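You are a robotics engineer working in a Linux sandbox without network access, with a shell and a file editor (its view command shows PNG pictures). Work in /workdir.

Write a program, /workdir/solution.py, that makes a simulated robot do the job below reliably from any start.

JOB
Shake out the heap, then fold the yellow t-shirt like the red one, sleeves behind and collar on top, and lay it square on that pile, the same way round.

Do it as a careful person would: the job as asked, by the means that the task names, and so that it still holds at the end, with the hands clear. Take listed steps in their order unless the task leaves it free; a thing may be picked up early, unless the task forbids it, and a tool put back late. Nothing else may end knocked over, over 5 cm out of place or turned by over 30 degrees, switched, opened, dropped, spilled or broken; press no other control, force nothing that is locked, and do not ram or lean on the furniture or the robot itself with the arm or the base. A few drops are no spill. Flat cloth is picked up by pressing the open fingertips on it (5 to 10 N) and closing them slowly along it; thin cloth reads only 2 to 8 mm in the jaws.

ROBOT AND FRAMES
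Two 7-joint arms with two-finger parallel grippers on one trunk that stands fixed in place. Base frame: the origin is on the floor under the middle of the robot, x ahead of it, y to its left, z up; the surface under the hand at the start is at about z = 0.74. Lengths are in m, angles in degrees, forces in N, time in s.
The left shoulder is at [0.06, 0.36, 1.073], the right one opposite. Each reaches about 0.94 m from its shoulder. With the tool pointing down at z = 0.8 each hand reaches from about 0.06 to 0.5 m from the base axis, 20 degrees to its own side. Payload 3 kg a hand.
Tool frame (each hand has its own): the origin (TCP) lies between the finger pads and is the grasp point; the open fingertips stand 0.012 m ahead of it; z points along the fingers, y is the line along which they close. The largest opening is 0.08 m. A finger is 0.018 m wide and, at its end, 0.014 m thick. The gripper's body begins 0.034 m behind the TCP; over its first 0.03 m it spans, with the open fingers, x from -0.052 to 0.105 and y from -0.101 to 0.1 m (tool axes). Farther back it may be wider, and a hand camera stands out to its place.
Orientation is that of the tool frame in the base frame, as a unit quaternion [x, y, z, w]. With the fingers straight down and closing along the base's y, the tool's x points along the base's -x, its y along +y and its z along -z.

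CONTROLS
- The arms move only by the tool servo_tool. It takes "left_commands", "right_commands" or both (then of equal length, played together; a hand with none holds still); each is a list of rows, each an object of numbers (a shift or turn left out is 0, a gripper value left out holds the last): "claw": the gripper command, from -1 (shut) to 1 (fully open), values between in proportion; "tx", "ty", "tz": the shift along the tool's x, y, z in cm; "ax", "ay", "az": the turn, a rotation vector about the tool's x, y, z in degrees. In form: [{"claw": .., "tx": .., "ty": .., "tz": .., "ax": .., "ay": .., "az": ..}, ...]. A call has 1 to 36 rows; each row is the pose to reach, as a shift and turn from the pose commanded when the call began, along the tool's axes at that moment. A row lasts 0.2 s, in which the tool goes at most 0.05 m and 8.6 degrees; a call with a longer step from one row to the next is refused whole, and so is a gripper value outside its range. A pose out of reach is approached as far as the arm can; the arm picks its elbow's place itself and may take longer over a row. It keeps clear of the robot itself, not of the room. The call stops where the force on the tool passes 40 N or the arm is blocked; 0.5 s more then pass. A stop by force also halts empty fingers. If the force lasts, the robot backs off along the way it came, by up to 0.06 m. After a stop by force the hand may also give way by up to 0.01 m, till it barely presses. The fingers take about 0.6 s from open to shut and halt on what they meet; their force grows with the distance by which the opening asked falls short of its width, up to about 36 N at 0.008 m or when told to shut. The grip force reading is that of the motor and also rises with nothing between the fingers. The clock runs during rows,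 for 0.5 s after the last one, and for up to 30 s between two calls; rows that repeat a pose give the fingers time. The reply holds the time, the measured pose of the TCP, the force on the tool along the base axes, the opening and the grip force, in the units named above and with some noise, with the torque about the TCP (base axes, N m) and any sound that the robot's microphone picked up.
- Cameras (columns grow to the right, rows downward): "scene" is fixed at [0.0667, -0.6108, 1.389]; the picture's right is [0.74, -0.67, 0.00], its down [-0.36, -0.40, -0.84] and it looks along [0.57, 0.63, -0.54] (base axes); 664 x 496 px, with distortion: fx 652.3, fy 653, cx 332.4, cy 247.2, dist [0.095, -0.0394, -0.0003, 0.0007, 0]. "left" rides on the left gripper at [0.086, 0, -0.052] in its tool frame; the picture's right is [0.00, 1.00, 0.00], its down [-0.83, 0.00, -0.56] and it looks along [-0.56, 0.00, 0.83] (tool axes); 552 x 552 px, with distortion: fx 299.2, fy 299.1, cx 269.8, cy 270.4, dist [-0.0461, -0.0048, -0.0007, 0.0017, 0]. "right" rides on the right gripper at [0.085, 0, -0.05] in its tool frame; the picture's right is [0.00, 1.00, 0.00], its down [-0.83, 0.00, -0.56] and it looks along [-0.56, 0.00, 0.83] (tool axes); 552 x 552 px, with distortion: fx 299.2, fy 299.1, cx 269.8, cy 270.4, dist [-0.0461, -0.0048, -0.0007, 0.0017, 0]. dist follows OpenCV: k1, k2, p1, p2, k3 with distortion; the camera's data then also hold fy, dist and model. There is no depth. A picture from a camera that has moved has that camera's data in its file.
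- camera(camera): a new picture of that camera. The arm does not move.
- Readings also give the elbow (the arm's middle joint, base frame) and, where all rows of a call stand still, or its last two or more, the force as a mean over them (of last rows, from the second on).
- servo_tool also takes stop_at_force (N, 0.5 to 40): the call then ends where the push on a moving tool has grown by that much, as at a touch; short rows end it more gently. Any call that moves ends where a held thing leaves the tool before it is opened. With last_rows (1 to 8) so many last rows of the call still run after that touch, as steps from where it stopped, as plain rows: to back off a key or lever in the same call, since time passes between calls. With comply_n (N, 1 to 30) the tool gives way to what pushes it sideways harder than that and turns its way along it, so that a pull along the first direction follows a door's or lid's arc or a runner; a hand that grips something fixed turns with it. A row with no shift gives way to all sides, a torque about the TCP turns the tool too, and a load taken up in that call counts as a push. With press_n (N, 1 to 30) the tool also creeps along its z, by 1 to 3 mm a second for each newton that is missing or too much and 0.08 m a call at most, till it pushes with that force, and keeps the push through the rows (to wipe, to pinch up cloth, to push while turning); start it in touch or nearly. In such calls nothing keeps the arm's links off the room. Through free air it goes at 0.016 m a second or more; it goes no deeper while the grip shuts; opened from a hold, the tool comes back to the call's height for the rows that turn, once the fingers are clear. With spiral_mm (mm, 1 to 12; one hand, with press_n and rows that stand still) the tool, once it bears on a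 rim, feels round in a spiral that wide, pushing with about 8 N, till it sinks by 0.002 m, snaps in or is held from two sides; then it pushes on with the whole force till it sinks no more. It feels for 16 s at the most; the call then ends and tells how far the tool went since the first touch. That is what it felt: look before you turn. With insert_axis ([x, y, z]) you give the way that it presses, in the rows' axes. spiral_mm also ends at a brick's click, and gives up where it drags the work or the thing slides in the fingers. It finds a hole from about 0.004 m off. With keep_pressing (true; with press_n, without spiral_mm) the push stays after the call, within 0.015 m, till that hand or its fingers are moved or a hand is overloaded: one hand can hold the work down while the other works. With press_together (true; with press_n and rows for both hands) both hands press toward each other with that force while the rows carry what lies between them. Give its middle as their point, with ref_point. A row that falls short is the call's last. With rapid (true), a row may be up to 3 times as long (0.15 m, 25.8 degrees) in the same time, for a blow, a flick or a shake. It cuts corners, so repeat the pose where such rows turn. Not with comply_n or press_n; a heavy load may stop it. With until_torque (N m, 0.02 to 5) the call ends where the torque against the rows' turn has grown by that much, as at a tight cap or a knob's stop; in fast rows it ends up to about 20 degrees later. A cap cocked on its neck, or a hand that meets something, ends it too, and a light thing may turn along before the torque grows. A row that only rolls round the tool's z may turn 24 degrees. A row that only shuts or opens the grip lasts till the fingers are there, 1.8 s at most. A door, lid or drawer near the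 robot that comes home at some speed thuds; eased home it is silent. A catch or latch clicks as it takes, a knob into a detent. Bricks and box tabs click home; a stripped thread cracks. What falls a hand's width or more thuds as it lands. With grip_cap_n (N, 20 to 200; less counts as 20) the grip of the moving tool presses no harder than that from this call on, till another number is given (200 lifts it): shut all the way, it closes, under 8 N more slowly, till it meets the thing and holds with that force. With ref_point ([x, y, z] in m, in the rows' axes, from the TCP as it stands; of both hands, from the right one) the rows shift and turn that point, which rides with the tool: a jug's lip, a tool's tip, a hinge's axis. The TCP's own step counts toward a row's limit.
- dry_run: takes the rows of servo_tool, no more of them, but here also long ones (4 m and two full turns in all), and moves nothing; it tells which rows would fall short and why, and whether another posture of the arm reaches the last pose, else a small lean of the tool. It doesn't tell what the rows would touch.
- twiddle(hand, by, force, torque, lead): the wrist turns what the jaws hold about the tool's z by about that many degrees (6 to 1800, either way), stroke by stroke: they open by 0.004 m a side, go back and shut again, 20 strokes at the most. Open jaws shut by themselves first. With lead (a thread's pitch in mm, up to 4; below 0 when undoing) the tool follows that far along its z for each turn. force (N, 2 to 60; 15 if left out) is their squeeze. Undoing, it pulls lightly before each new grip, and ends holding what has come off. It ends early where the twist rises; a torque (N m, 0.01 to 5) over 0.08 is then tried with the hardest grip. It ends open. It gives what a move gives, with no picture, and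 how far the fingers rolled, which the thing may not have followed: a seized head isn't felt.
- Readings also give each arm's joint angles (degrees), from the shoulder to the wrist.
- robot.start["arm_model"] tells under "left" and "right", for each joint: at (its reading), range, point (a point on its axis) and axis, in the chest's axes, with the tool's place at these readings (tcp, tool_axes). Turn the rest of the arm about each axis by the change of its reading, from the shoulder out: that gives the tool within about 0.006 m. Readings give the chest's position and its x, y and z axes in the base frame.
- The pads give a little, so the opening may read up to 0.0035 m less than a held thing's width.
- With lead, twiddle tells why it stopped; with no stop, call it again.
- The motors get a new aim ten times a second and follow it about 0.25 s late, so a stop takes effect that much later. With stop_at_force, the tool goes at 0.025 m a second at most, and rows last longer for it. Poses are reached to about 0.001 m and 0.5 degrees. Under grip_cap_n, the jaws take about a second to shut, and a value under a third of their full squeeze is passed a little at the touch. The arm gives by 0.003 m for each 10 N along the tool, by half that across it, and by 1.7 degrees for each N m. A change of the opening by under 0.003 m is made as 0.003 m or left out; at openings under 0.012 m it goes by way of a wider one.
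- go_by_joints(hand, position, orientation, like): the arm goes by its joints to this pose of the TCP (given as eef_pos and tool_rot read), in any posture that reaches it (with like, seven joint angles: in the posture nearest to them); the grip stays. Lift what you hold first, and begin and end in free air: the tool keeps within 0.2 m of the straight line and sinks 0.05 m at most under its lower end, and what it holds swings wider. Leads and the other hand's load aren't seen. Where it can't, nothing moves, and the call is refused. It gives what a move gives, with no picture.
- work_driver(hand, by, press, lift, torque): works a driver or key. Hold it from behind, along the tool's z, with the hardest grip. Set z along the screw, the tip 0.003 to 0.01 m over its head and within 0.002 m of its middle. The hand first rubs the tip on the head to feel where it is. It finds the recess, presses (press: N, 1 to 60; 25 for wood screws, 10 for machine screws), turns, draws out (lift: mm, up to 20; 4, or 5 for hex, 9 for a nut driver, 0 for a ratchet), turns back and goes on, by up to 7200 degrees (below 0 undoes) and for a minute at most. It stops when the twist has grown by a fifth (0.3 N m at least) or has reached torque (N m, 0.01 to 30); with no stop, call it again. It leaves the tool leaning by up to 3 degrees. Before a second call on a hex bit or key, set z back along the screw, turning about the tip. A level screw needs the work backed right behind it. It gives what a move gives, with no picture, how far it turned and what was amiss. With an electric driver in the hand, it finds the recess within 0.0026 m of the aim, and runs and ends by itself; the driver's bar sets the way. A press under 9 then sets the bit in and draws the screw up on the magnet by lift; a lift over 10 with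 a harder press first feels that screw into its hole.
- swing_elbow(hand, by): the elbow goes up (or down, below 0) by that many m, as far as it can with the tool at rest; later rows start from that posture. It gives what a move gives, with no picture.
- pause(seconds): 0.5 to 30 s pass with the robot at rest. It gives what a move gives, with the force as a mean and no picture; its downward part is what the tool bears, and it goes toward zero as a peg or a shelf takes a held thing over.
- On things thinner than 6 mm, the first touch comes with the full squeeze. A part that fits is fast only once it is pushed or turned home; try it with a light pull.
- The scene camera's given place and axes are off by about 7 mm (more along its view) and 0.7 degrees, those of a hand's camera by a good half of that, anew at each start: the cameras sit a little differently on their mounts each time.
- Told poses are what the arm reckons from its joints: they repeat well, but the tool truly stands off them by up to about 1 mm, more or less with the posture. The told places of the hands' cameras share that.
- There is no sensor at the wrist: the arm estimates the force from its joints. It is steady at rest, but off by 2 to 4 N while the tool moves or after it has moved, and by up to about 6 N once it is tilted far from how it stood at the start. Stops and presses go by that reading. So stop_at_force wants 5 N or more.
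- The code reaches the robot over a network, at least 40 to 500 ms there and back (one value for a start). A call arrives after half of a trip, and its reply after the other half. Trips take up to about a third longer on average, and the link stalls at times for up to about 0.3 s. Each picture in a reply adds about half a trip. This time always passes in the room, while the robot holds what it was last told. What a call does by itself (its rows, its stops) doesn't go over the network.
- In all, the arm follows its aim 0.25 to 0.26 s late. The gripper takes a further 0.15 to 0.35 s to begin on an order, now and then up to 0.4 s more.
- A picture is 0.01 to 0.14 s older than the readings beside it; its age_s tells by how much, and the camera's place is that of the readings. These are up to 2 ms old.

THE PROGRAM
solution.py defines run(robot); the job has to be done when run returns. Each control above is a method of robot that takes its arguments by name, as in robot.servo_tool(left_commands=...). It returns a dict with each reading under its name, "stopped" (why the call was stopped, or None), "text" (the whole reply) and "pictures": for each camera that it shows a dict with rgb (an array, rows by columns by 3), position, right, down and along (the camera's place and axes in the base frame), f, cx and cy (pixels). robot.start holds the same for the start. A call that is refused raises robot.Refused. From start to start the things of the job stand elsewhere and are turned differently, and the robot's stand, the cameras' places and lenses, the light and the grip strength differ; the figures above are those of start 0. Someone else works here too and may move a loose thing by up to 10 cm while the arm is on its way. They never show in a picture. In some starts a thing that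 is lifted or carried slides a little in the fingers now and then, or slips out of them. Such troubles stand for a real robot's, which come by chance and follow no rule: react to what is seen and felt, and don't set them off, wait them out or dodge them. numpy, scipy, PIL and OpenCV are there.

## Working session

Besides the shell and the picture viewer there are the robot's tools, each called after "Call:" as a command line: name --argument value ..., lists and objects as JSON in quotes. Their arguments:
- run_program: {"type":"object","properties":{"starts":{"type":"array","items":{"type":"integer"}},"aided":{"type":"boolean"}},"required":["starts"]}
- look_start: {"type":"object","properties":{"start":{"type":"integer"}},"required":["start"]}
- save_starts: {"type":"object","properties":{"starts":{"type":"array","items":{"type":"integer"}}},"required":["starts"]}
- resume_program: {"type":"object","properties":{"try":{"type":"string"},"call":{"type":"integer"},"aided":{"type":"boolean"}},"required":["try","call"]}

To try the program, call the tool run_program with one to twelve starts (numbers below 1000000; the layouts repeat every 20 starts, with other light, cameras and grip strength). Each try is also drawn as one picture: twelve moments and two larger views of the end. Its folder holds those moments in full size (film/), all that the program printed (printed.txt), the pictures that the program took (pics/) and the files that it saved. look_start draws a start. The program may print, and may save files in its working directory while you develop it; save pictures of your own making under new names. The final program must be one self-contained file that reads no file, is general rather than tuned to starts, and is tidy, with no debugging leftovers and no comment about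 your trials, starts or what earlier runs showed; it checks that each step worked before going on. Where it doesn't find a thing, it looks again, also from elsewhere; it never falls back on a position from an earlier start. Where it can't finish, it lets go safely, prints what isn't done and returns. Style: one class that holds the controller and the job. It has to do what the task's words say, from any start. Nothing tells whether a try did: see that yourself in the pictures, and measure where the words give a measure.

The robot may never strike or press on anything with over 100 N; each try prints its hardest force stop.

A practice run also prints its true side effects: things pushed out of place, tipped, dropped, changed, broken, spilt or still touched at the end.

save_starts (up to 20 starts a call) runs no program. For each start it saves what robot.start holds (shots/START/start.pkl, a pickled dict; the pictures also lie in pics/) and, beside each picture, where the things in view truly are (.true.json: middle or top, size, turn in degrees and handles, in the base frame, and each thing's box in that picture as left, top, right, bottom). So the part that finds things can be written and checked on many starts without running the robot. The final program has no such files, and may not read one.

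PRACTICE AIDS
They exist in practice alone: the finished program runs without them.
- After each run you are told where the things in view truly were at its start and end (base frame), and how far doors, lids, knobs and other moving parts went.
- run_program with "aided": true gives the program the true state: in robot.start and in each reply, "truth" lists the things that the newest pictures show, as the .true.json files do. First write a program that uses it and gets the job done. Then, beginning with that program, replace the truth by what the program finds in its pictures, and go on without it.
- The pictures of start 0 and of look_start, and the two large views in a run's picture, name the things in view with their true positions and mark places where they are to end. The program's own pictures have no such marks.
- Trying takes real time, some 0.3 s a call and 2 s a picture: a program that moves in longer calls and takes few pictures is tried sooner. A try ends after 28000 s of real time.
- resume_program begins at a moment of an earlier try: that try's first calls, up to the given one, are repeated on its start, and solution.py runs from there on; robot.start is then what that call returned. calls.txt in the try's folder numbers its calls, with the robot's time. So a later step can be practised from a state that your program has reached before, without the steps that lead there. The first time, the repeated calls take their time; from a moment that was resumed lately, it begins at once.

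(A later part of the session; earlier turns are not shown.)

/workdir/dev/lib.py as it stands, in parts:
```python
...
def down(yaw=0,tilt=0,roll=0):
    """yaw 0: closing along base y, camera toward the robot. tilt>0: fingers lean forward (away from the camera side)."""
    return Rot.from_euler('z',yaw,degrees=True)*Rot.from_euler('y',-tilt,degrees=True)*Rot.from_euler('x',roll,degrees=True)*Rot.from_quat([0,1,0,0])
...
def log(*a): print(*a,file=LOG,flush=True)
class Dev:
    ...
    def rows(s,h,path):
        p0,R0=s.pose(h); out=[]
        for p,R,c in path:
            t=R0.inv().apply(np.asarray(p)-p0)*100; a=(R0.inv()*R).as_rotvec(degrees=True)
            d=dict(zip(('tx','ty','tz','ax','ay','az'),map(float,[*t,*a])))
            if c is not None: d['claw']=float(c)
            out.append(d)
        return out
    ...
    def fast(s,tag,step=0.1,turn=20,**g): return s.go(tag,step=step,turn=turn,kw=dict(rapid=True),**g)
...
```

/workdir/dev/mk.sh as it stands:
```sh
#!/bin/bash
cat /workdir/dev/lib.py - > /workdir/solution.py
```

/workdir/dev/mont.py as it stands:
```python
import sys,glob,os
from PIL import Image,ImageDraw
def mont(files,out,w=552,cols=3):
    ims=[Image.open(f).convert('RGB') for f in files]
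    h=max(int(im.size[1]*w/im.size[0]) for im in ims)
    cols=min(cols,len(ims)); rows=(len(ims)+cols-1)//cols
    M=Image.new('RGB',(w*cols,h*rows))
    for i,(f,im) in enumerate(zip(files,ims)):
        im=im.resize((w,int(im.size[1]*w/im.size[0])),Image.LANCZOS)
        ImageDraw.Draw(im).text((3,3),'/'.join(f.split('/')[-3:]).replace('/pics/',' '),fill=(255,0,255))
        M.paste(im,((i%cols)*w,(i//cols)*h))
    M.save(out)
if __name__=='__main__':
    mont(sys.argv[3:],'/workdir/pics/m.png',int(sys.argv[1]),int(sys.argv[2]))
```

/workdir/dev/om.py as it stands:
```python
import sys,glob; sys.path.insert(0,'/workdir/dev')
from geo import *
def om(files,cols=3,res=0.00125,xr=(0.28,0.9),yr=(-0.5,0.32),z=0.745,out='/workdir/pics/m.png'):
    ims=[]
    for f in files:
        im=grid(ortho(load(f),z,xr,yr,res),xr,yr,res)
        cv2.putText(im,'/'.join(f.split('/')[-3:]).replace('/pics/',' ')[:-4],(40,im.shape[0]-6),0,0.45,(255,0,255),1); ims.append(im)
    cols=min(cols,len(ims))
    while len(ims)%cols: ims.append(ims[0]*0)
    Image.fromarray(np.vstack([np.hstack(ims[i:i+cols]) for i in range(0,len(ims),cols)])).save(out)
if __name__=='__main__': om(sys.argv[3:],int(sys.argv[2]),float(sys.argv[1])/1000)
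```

```bash
cd /workdir; cut -c1-200 runs/005_start3/log.txt | grep -v truth; grep -h hang runs/005*/log.txt | cut -c1-200;  python3 dev/om.py 1.3 3 $(for i in 1 3 7; do ls runs/005_start$i/pics/*left.png | tail -n +2; done)
```

```text
[park] t=1.5 real=1.9 stop=None l:[0.45, 0.35, 1.1] F[-1.2, 0.9, 0.6] g0.08 r:[0.5, -0.395, 1.007] F[0.5, -0.8, 1.3] g0.08
[pinch above] t=3.1 real=8.8 stop=None l:[0.449, 0.35, 1.1] F[-1.0, 0.3, -1.7] g0.08 r:[0.524, -0.216, 0.786] F[-0.8, -0.5, 1.3] g0.05
[pinch down] t=5.2 real=48.7 stop=stopped in row 1 (right hand): the force on the tool changed by as muc l:[0.45, 0.35, 1.1] F[-0.7, -0.2, -1.3] g0.08 r:[0.524, -0.215, 0.76] F[-0.4, -1.1, 3.4] g0.05
[pinch shut] t=7.5 real=99.9 stop=None l:[0.45, 0.35, 1.1] F[-0.7, 0.2, -1.8] g0.08 r:[0.524, -0.215, 0.756] F[-0.8, 0.4, 6.0] g0.003
[hang] t=11.4 real=161.1 stop=None l:[0.45, 0.35, 1.1] F[-1.2, -0.3, -3.1] g0.08 r:[0.546, 0.154, 1.229] F[0.2, -1.6, -0.9] g0.0029
[rel] t=15.4 real=200.4 stop=None l:[0.45, 0.35, 1.1] F[-2.3, 2.1, -1.9] g0.08 r:[0.549, -0.287, 0.9] F[-0.1, -0.1, 1.2] g0.08
[look] t=18.7 real=203.2 stop=None l:[0.54, -0.079, 1.22] F[-0.8, -1.1, -1.1] g0.08 r:[0.421, -0.502, 1.099] F[1.0, -0.5, 0.3] g0.08
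[cam left] t=None real=204.9 stop=None l:[0.54, -0.079, 1.22] F[-0.8, -1.1, -1.1] g0.08 r:[0.421, -0.502, 1.099] F[1.0, -0.5, 0.3] g0.08
[pinch above] t=23.2 real=215.5 stop=None l:[0.583, 0.156, 0.785] F[-2.1, 0.6, 1.3] g0.04 r:[0.444, 0.106, 0.787] F[-0.5, -1.9, 0.5] g0.04
[pinch down] t=25.0 real=233.0 stop=stopped in row 1 (left hand): the force on the tool changed by as much l:[0.584, 0.156, 0.768] F[-0.8, 1.4, 3.1] g0.04 r:[0.445, 0.105, 0.787] F[-2.0, -1.5, -0.2] g
[pinch down] t=27.1 real=254.4 stop=stopped in row 1 (right hand): the force on the tool changed by as muc l:[0.584, 0.156, 0.77] F[-0.6, 0.8, 2.5] g0.04 r:[0.444, 0.105, 0.757] F[-1.1, 0.1, 2.0] g0.0
[pinch shut] t=29.5 real=282.0 stop=None l:[0.584, 0.156, 0.767] F[-2.8, 2.9, 5.4] g0.0065 r:[0.445, 0.106, 0.756] F[0.8, -0.9, 7.1] g0.0039
[lift] t=32.5 real=312.3 stop=stopped in row 11 (left hand): the force on the tool passed its limit  l:[0.512, 0.074, 1.183] F[-0.6, -19.3, -1.3] g0.0027 r:[0.518, -0.228, 1.18] F[-0.4, 19.3, 1.0] g0.
[stretch] t=33.6 real=321.9 stop=stopped in row 2 (right hand): the force on the tool changed by as muc l:[0.509, 0.069, 1.185] F[0.7, -16.2, -1.3] g0.0027 r:[0.518, -0.226, 1.179] F[-1.5, 14.8, -0.2]
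   span 0.2954
[shake] t=35.3 real=333.1 stop=None l:[0.521, 0.064, 1.199] F[-0.6, -12.3, -0.9] g0.0027 r:[0.521, -0.223, 1.199] F[0.0, 11.7, -0.2] g0.0032
[lay] t=39.6 real=369.2 stop=None l:[0.701, 0.07, 0.774] F[-2.6, -0.2, -1.0] g0.0477 r:[0.699, -0.23, 0.776] F[0.8, -0.9, -1.4] g0.0481
[rel] t=41.1 real=373.7 stop=None l:[0.701, 0.08, 0.894] F[-1.8, -0.1, 0.2] g0.0798 r:[0.699, -0.24, 0.896] F[0.9, -0.2, 0.6] g0.08
[look] t=44.0 real=376.8 stop=None l:[0.54, -0.081, 1.22] F[-1.3, 1.3, 2.1] g0.0798 r:[0.42, -0.501, 1.1] F[-0.7, -2.7, 0.6] g0.08
[cam left] t=None real=378.0 stop=None l:[0.54, -0.081, 1.22] F[-1.3, 1.3, 2.1] g0.0798 r:[0.42, -0.501, 1.1] F[-0.7, -2.7, 0.6] g0.08
[pinch above] t=47.6 real=383.2 stop=None l:[0.57, 0.079, 0.786] F[-1.8, 1.4, -1.6] g0.0397 r:[0.683, -0.221, 0.786] F[-0.1, -0.8, 1.0] g0.04
[pinch down] t=49.8 real=393.7 stop=stopped in row 1 (left hand): the force on the tool changed by as much l:[0.569, 0.079, 0.755] F[-1.1, -1.3, -0.3] g0.0397 r:[0.683, -0.221, 0.787] F[-1.3, -1.2, -0
[pinch down] t=52.0 real=405.6 stop=stopped in row 1 (right hand): the force on the tool changed by as muc l:[0.569, 0.079, 0.756] F[-1.1, -1.4, -0.9] g0.0397 r:[0.685, -0.222, 0.756] F[-0.6, -2.1, 2.
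[pinch shut] t=55.0 real=427.4 stop=None l:[0.57, 0.079, 0.755] F[1.0, 2.0, 6.1] g0.004 r:[0.686, -0.222, 0.756] F[0.2, 0.3, 9.1] g0.0046
[lift] t=57.5 real=451.9 stop=None l:[0.521, 0.099, 1.176] F[-0.6, -1.3, -1.2] g0.0039 r:[0.52, -0.259, 1.177] F[-0.7, -0.7, -0.6] g0.0044
[stretch] t=60.7 real=473.7 stop=stopped in row 8 (right hand): the force on the tool changed by as muc l:[0.52, 0.154, 1.179] F[-2.0, -3.8, -0.2] g0.0039 r:[0.52, -0.313, 1.178] F[0.2, 3.7, -0.9] g0.
   span 0.4677
[shake] t=62.3 real=486.2 stop=None l:[0.521, 0.149, 1.2] F[0.7, -3.5, -2.9] g0.0039 r:[0.52, -0.309, 1.199] F[0.1, 2.0, -1.0] g0.0044
[lay] t=67.4 real=514.1 stop=None l:[0.35, 0.148, 0.775] F[-0.5, -0.7, -1.8] g0.0481 r:[0.348, -0.309, 0.776] F[-0.7, -0.5, -0.1] g0.0483
[rel] t=70.5 real=518.6 stop=None l:[0.35, 0.158, 0.894] F[-0.3, 0.7, -0.5] g0.08 r:[0.349, -0.319, 0.896] F[0.0, -1.7, -1.1] g0.08
[look] t=73.5 real=520.4 stop=None l:[0.542, -0.079, 1.22] F[-0.5, -0.1, -0.4] g0.08 r:[0.42, -0.499, 1.101] F[0.2, -0.8, -0.5] g0.08
[cam left] t=None real=521.8 stop=None l:[0.542, -0.079, 1.22] F[-0.5, -0.1, -0.4] g0.08 r:[0.42, -0.499, 1.101] F[0.2, -0.8, -0.5] g0.08
[pinch down] t=5.1 real=49.5 stop=stopped in row 1 (right hand): the force on the tool changed by as muc l:[0.45, 0.35, 1.1] F[-0.7, 0.9, -0.5] g0.08 r:[0.574, -0.216, 0.76] F[1.3, 0.6, 1.6] g0.05
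[hang] t=11.7 real=169.3 stop=None l:[0.45, 0.35, 1.1] F[0.1, 1.7, 0.9] g0.08 r:[0.554, 0.149, 1.226] F[-0.3, -0.4, -1.7] g0.0029
[pinch down] t=5.3 real=47.1 stop=stopped in row 1 (right hand): the force on the tool changed by as muc l:[0.45, 0.35, 1.1] F[-0.9, -0.9, -1.5] g0.08 r:[0.573, -0.166, 0.76] F[-0.1, 0.7, 3.1] g0.05
[hang] t=11.6 real=168.6 stop=None l:[0.45, 0.35, 1.1] F[1.4, 0.8, -0.4] g0.08 r:[0.554, 0.152, 1.224] F[1.6, 1.3, -0.2] g0.0031
[pinch down] t=23.8 real=235.8 stop=stopped in row 1 (left hand): the force on the tool changed by as much l:[0.53, 0.2, 0.759] F[0.0, -0.3, 1.5] g0.04 r:[0.524, 0.07, 0.784] F[-0.5, 1.3, 0.5] g0.04
[pinch down] t=25.6 real=251.8 stop=stopped in row 1 (right hand): the force on the tool changed by as muc l:[0.53, 0.2, 0.759] F[1.3, 0.6, -0.3] g0.04 r:[0.525, 0.07, 0.766] F[0.6, 1.3, 3.1] g0.04
[stretch] t=32.3 real=313.2 stop=stopped in row 2 (left hand): the force on the tool changed by as much l:[0.518, 0.103, 1.179] F[-0.5, -4.2, -0.1] g0.0036 r:[0.522, -0.263, 1.177] F[1.7, 5.6, -0.3] g
[pinch down] t=50.3 real=393.4 stop=stopped in row 1 (left hand): the force on the tool changed by as much l:[0.364, 0.097, 0.754] F[-1.1, 0.6, 1.3] g0.04 r:[0.465, -0.076, 0.786] F[-1.2, 0.3, -0.1] g
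[pinch down] t=52.5 real=408.1 stop=stopped in row 1 (right hand): the force on the tool changed by as muc l:[0.364, 0.096, 0.754] F[-0.3, 1.0, -0.4] g0.04 r:[0.468, -0.077, 0.757] F[0.2, 1.7, 2.6] g0
[stretch] t=59.8 real=469.1 stop=stopped in row 3 (right hand): the force on the tool changed by as muc l:[0.518, 0.038, 1.18] F[-0.5, -1.1, -0.4] g0.0031 r:[0.52, -0.197, 1.179] F[0.2, 3.1, -0.5] g0.
[pinch down] t=6.2 real=51.0 stop=stopped in row 1 (right hand): the force on the tool changed by as muc l:[0.451, 0.349, 1.1] F[0.5, -0.5, -0.8] g0.08 r:[0.432, -0.015, 0.76] F[-0.2, 0.6, 3.5] g0.05
[hang] t=12.9 real=201.6 stop=None l:[0.451, 0.349, 1.1] F[0.3, -0.6, -0.5] g0.08 r:[0.534, 0.171, 1.225] F[0.8, -1.3, -2.3] g0.0032
[pinch down] t=6.5 real=53.4 stop=stopped in row 1 (right hand): the force on the tool changed by as muc l:[0.451, 0.349, 1.1] F[-0.1, -0.1, 0.6] g0.0801 r:[0.433, -0.064, 0.76] F[-1.7, -0.6, 3.9] g0.
[hang] t=12.7 real=166.3 stop=None l:[0.451, 0.349, 1.1] F[0.5, -1.3, -0.2] g0.0801 r:[0.537, 0.165, 1.228] F[-0.7, -1.7, 1.5] g0.0031
[pinch down] t=5.4 real=51.3 stop=stopped in row 1 (right hand): the force on the tool changed by as muc l:[0.45, 0.35, 1.1] F[-0.4, -0.7, 0.8] g0.0799 r:[0.523, -0.166, 0.76] F[-0.5, -0.1, 2.6] g0.04
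[hang] t=11.6 real=180.5 stop=None l:[0.45, 0.35, 1.1] F[0.8, 0.4, -0.1] g0.0799 r:[0.548, 0.154, 1.226] F[1.1, -0.8, -0.2] g0.0026
[pinch down] t=5.2 real=48.7 stop=stopped in row 1 (right hand): the force on the tool changed by as muc l:[0.45, 0.35, 1.1] F[-0.7, -0.2, -1.3] g0.08 r:[0.524, -0.215, 0.76] F[-0.4, -1.1, 3.4] g0.05
[hang] t=11.4 real=161.1 stop=None l:[0.45, 0.35, 1.1] F[-1.2, -0.3, -3.1] g0.08 r:[0.546, 0.154, 1.229] F[0.2, -1.6, -0.9] g0.0029
[pinch down] t=25.0 real=233.0 stop=stopped in row 1 (left hand): the force on the tool changed by as much l:[0.584, 0.156, 0.768] F[-0.8, 1.4, 3.1] g0.04 r:[0.445, 0.105, 0.787] F[-2.0, -1.5, -0.2] g
[pinch down] t=27.1 real=254.4 stop=stopped in row 1 (right hand): the force on the tool changed by as muc l:[0.584, 0.156, 0.77] F[-0.6, 0.8, 2.5] g0.04 r:[0.444, 0.105, 0.757] F[-1.1, 0.1, 2.0] g0.0
[stretch] t=33.6 real=321.9 stop=stopped in row 2 (right hand): the force on the tool changed by as muc l:[0.509, 0.069, 1.185] F[0.7, -16.2, -1.3] g0.0027 r:[0.518, -0.226, 1.179] F[-1.5, 14.8, -0.2]
[pinch down] t=49.8 real=393.7 stop=stopped in row 1 (left hand): the force on the tool changed by as much l:[0.569, 0.079, 0.755] F[-1.1, -1.3, -0.3] g0.0397 r:[0.683, -0.221, 0.787] F[-1.3, -1.2, -0
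[pinch down] t=52.0 real=405.6 stop=stopped in row 1 (right hand): the force on the tool changed by as muc l:[0.569, 0.079, 0.756] F[-1.1, -1.4, -0.9] g0.0397 r:[0.685, -0.222, 0.756] F[-0.6, -2.1, 2.
[stretch] t=60.7 real=473.7 stop=stopped in row 8 (right hand): the force on the tool changed by as muc l:[0.52, 0.154, 1.179] F[-2.0, -3.8, -0.2] g0.0039 r:[0.52, -0.313, 1.178] F[0.2, 3.7, -0.9] g0.
[pinch down] t=5.2 real=49.1 stop=stopped in row 1 (right hand): the force on the tool changed by as muc l:[0.45, 0.35, 1.1] F[-1.6, 0.9, -0.3] g0.0799 r:[0.573, -0.266, 0.759] F[0.0, 0.6, 5.5] g0.049
[hang] t=12.3 real=201.4 stop=None l:[0.451, 0.35, 1.1] F[0.5, -0.3, -0.2] g0.0799 r:[0.551, 0.149, 1.233] F[-0.3, 2.1, -0.4] g0.0026
[pinch down] t=5.4 real=49.6 stop=stopped in row 1 (right hand): the force on the tool changed by as muc l:[0.45, 0.349, 1.1] F[0.1, -1.5, -1.5] g0.08 r:[0.432, -0.064, 0.76] F[-3.2, -3.6, 2.2] g0.049
[hang] t=11.1 real=172.4 stop=None l:[0.45, 0.35, 1.1] F[2.3, -2.6, -1.3] g0.08 r:[0.537, 0.166, 1.225] F[-3.9, -1.3, -1.4] g0.0037
[pinch down] t=5.1 real=48.0 stop=stopped in row 1 (right hand): the force on the tool changed by as muc l:[0.45, 0.35, 1.1] F[1.1, 0.2, -1.4] g0.0799 r:[0.524, -0.216, 0.76] F[0.4, 0.5, 3.0] g0.0499
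[hang] t=11.3 real=175.4 stop=None l:[0.45, 0.35, 1.1] F[1.4, 0.8, -1.6] g0.0799 r:[0.545, 0.155, 1.231] F[-1.4, -0.1, 0.2] g0.0029
[pinch down] t=6.7 real=57.1 stop=stopped in row 1 (right hand): the force on the tool changed by as muc l:[0.451, 0.348, 1.1] F[0.0, 0.7, 0.2] g0.0799 r:[0.483, -0.164, 0.76] F[1.4, -0.4, 2.2] g0.05
[hang] t=12.8 real=181.2 stop=None l:[0.451, 0.348, 1.1] F[-1.3, -0.6, 0.2] g0.0799 r:[0.54, 0.158, 1.233] F[0.1, -0.7, -1.6] g0.0031
[pinch down] t=6.0 real=53.2 stop=stopped in row 1 (right hand): the force on the tool changed by as muc l:[0.449, 0.349, 1.1] F[-1.5, 0.8, 1.9] g0.08 r:[0.432, -0.114, 0.761] F[-0.8, 0.3, 3.5] g0.049
[hang] t=11.9 real=175.1 stop=None l:[0.45, 0.349, 1.1] F[-0.9, -0.6, 2.7] g0.08 r:[0.535, 0.164, 1.23] F[-0.8, 0.1, 0.6] g0.0034
[pinch down] t=4.9 real=48.8 stop=stopped in row 1 (right hand): the force on the tool changed by as muc l:[0.45, 0.35, 1.1] F[-1.8, -0.4, -1.4] g0.0799 r:[0.523, -0.216, 0.76] F[0.1, 0.4, 2.4] g0.050
[hang] t=11.6 real=170.2 stop=None l:[0.45, 0.35, 1.1] F[0.1, -1.4, -3.2] g0.0799 r:[0.547, 0.153, 1.23] F[0.0, 1.2, -0.3] g0.0033
```

View /workdir/pics/m.png

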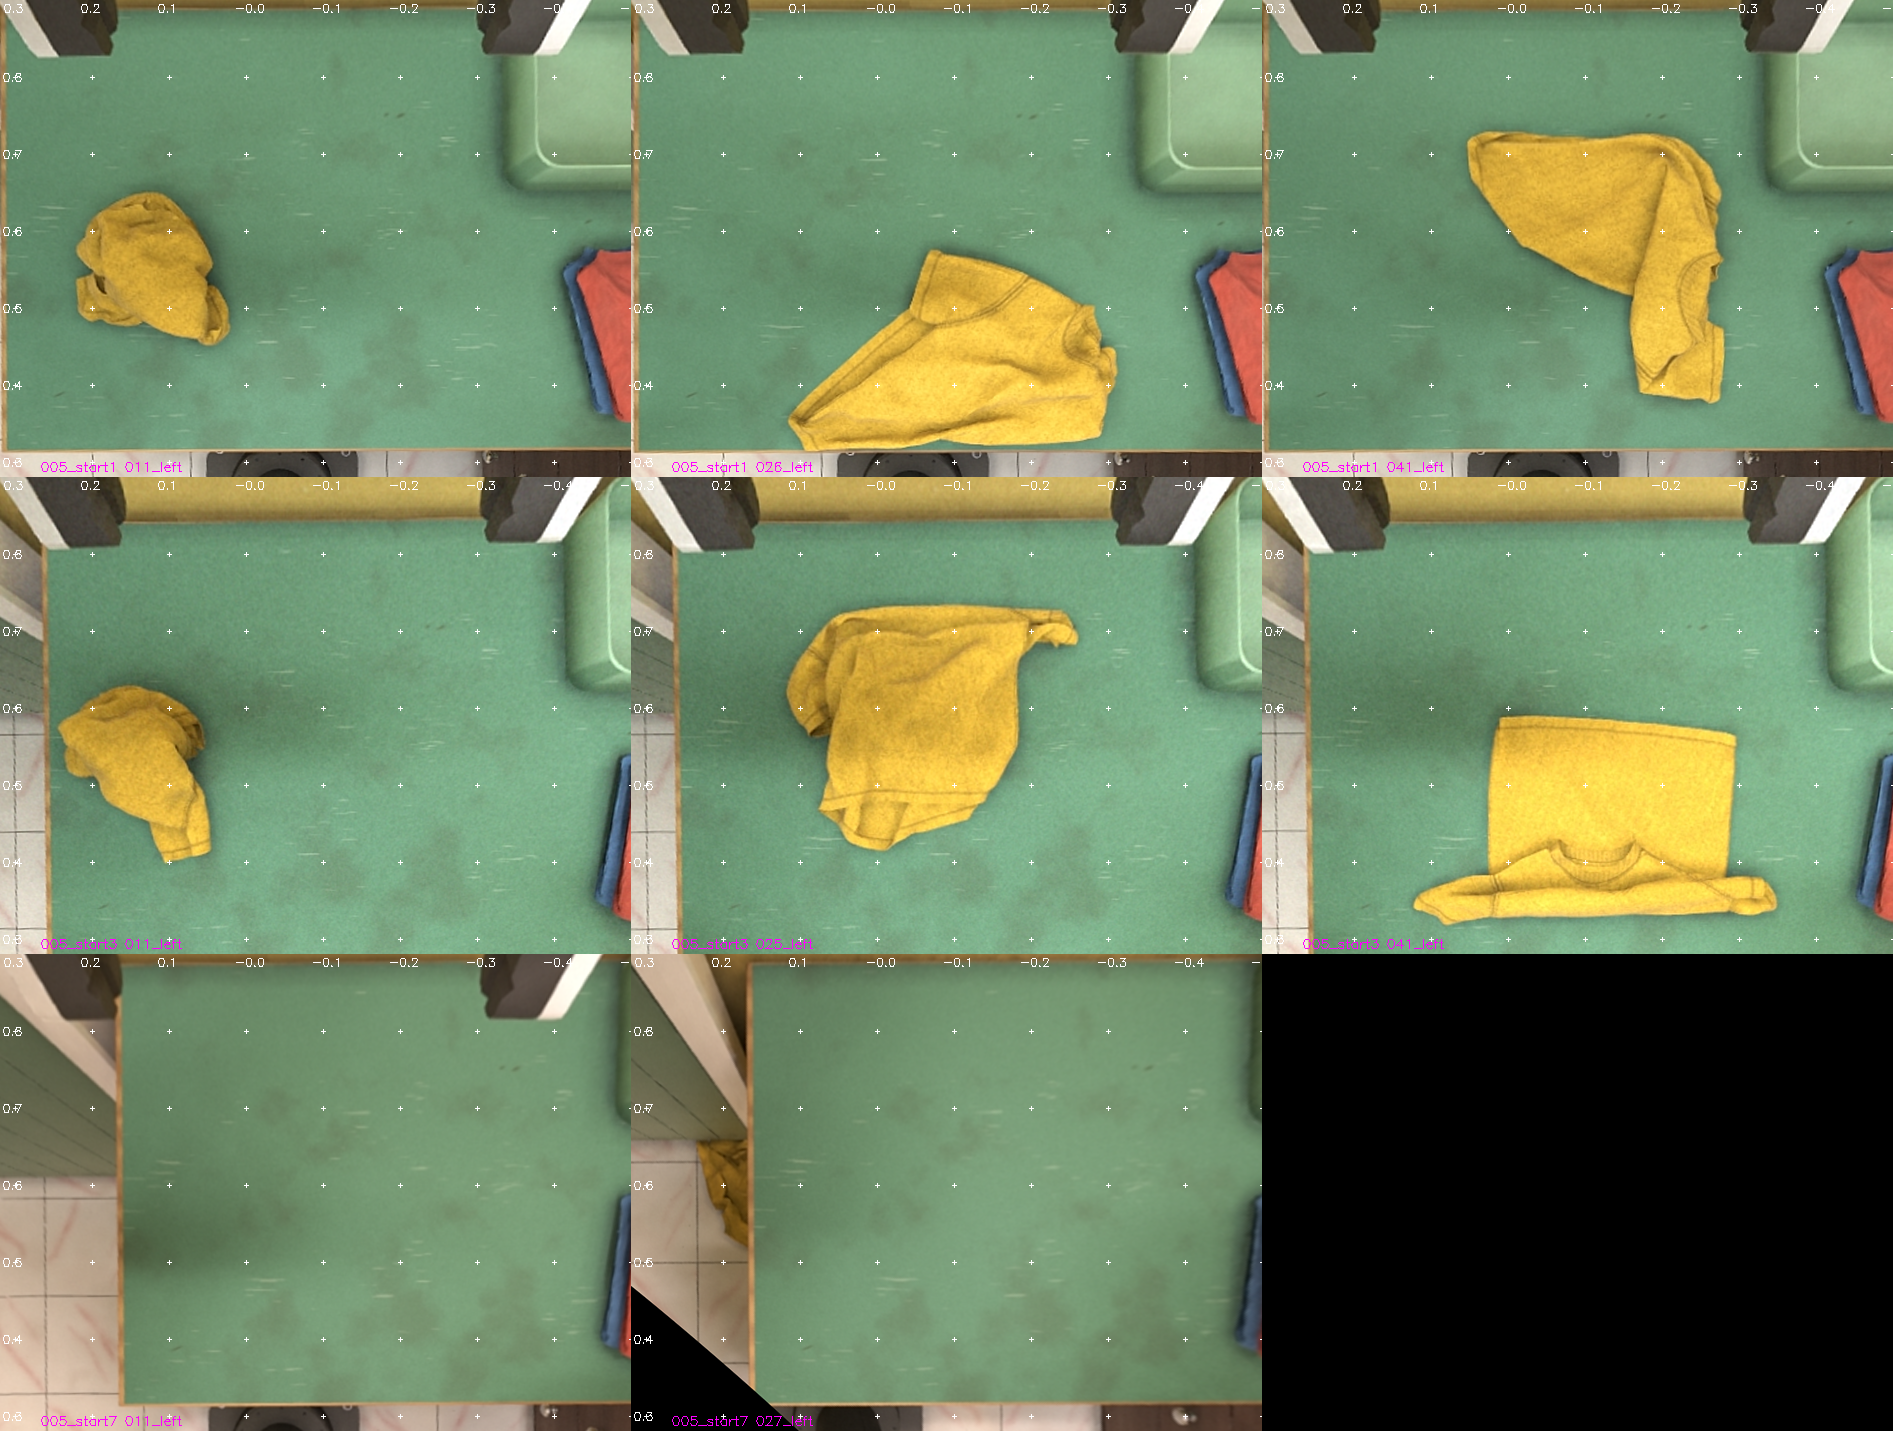

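```bash
cd /workdir
dev/mk.sh <<'EOF'
def run(robot):
    d=Dev(robot)
    def dry(**g):
        a={h+'_commands':d.rows(h,[(p,R,None) for p,R in w]) for h,w in g.items()}
        try: r=robot.dry_run(**a)
        except robot.Refused as e: return 'REFUSED '+str(e)
        return r
    d.fast('park',left=([0.45,0.35,1.1],None,1))
    r=dry(right=[([0.55,0.0,1.0],down(0)),([0.55,0.2,1.27],down(0))]); log(r)
    r=dry(right=[([0.55,0.0,1.0],down(0))]); log(r)
    r=dry(right=[([0.55,0.0,1.0],down(0)),([0.75,0.2,0.8],down(0))]); log(r)
    r=dry(right=[([0.55,-0.08,1.0],down(0))],left=[([0.55,0.08,1.0],down(0))]); log(r)
    d.fast('park',left=([0.25,0.55,1.1],None,1))
    r=dry(right=[([0.55,0.0,1.0],down(0)),([0.55,0.2,1.27],down(0))]); log(r)
    rep=d.fast('far',right=[([0.55,0.0,1.1],down(0),1),([0.55,0.3,1.33],down(0),1),([0.5,0.0,1.1],down(0),1)]); log({k:v for k,v in rep.items() if k not in('pictures',)})
EOF
```

```text
(no output)
```

Call:
run_program --starts '[0]'

```text
start 0: the program ran to its end; ended at 6 s after 8 calls; force stops 0; side effects: none; picture: runs/006_start0/film.png
truly, at the start (base frame, m): yellow t-shirt middle [0.53, -0.13, 0.772], its own corners (two of the hem, then the upper outer ends) [[0.451, -0.135, 0.741], [0.523, -0.126, 0.741], [0.58, -0.229, 0.741], [0.475, -0.054, 0.741]], the middle of its top edge [0.614, -0.152, 0.745], 20% lying open; folded red t-shirt middle [0.483, -0.464, 0.771], turned -95.0 degrees; folded blue t-shirt middle [0.493, -0.466, 0.75], turned -98.0 degrees; green washing tub middle [0.77, -0.53, 0.782], turned -93.0 degrees
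truly, at the end (base frame, m): yellow t-shirt middle [0.53, -0.13, 0.772], its own corners (two of the hem, then the upper outer ends) [[0.451, -0.135, 0.741], [0.523, -0.126, 0.741], [0.58, -0.229, 0.741], [0.475, -0.054, 0.741]], the middle of its top edge [0.614, -0.152, 0.745], 20% lying open; light switch rocker middle [0.883, 0.1, 1.193], turned to 7.0 degrees (shut -7.0, open 7.0)
truly, parts that move: light switch rocker turns from -7 (shut) to 7 (open) degrees: 7 at the start, 7 to 7 on the way, 7 at the end
```

```bash
cd /workdir; cut -c1-1500 runs/006_start0/log.txt; cat runs/006_start0/calls.txt
```

```text
[park] t=1.4 real=1.2 stop=None l:[0.45, 0.35, 1.1] F[-0.9, 0.2, 0.6] g0.08 r:[0.483, -0.407, 1.059] F[-0.1, -1.7, -1.2] g0.08
{'stopped': None, 'text': 'right hand would fall short: row 2 (row 2: the arm is stretched; short by 0.066 m and 0.0 degrees; no clear posture reaches the last pose from here; it does with the tool turned by [21.0, -21.0, 0.0] degrees about the base axes)', 'right hand would fall short': 'row 2 (row 2: the arm is stretched; short by 0.066 m and 0.0 degrees; no clear posture reaches the last pose from here; it does with the tool turned by [21.0, -21.0, 0.0] degrees about the base axes)', 'pictures': {}}
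{'stopped': None, 'text': 'every row is in reach', 'every row is in reach': '', 'pictures': {}}
{'stopped': None, 'text': 'right hand would fall short: row 2 (row 2: the arm is stretched; short by 0.101 m and 0.0 degrees; no clear posture reaches the last pose from here)', 'right hand would fall short': 'row 2 (row 2: the arm is stretched; short by 0.101 m and 0.0 degrees; no clear posture reaches the last pose from here)', 'pictures': {}}
{'stopped': None, 'text': 'every row is in reach', 'every row is in reach': '', 'pictures': {}}
[park] t=2.7 real=3.7 stop=None l:[0.25, 0.549, 1.102] F[-0.6, -0.8, 0.8] g0.08 r:[0.483, -0.406, 1.059] F[-0.7, -0.8, -1.6] g0.08
{'stopped': None, 'text': 'right hand would fall short: row 2 (row 2: the arm is stretched; short by 0.065 m and 0.0 degrees; no clear posture reaches the last pose from here; it does with the tool turned by [21.0, -21.0, 0.0] degrees about the base axes)', 'right hand would fall short': 'row 2 (row 2: the arm is stretched; short by 0.065 m and 0.0 degrees; no clear posture reaches the last pose from here; it does with the tool turned by [21.0, -21.0, 0.0] degrees about the base axes)', 'pictures': {}}
[far] t=6.5 real=7.6 stop=None l:[0.25, 0.55, 1.102] F[0.7, 1.9, 1.2] g0.08 r:[0.55, 0.159, 1.222] F[-0.1, -1.9, -1.9] g0.08
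{'stopped': None, 'text': "time: 6.5\nleft_eef_pos: [0.2496, 0.55, 1.1019]\nleft_tool_rot: [0.0, 1.0, 0.001, 0.0]\nleft_contact_force: [0.7, 1.9, 1.2]\nleft_ft_torque: [-0.16, 0.13, 0.08]\nleft_finger_gap: 0.08\nleft_grasp_force: 0.1\nleft_joint angles: [-4.7, -64.8, -30.6, 157.4, -27.6, 84.6, -16.1]\nleft_elbow: [-0.198, 0.381, 1.272]\nright_eef_pos: [0.5495, 0.1587, 1.2225]\nright_tool_rot: [0.0, 1.0, 0.001, 0.002]\nright_contact_force: [-0.1, -1.9, -1.9]\nright_ft_torque: [0.11, 0.02, 0.0]\nright_finger_gap: 0.08\nright_grasp_force: 0.1\nright_joint angles: [39.6, 46.1, 22.3, 27.7, -16.7, 107.6, 50.2]\nright_elbow: [0.2561, -0.1572, 1.2369]\nright hand out of reach, approached as far as the arm can: row 8 (row 8: the arm is stretched; short by 0.083 m and 0.0 degrees)\nright joints allow a turn about the tool's z of: [70.0, -260.0]\nchest position: [0.0002, 0.0, 1.0729]\nchest axes: [[1.0, 0.0, 0.0], [0.0, 1.0, 0.0], [0.0, 0.0, 1.0]]", 'time': 6.5, 'left_eef_pos': [0.2496, 0.55, 1.1019], 'left_tool_rot': [0.0, 1.0, 0.001, 0.0], 'left_contact_force': [0.7, 1.9, 1.2], 'left_ft_torque': [-0.16, 0.13, 0.08], 'left_finger_gap': 0.08, 'left_grasp_force': 0.1, 'left_joint angles': [-4.7, -64.8, -30.6, 157.4, -27.6, 84.6, -16.1], 'left_elbow': [-0.198, 0.381, 1.272], 'right_eef_pos': [0.5495, 0.1587, 1.2225], 'right_tool_rot': [0.0, 1.0, 0.001, 0.002], 'right_contact_force': [-0.1, -1.9, -1.9], 'right_ft_torque': [0.11, 0.02, 0.0], 'right_finger_gap': 0.08, 'right_grasp_force': 0.
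1 1.4 s servo_tool
2 1.4 s dry_run
3 1.4 s dry_run
4 1.5 s dry_run
5 1.5 s dry_run
6 2.7 s servo_tool
7 2.7 s dry_run
8 6.5 s servo_tool
```

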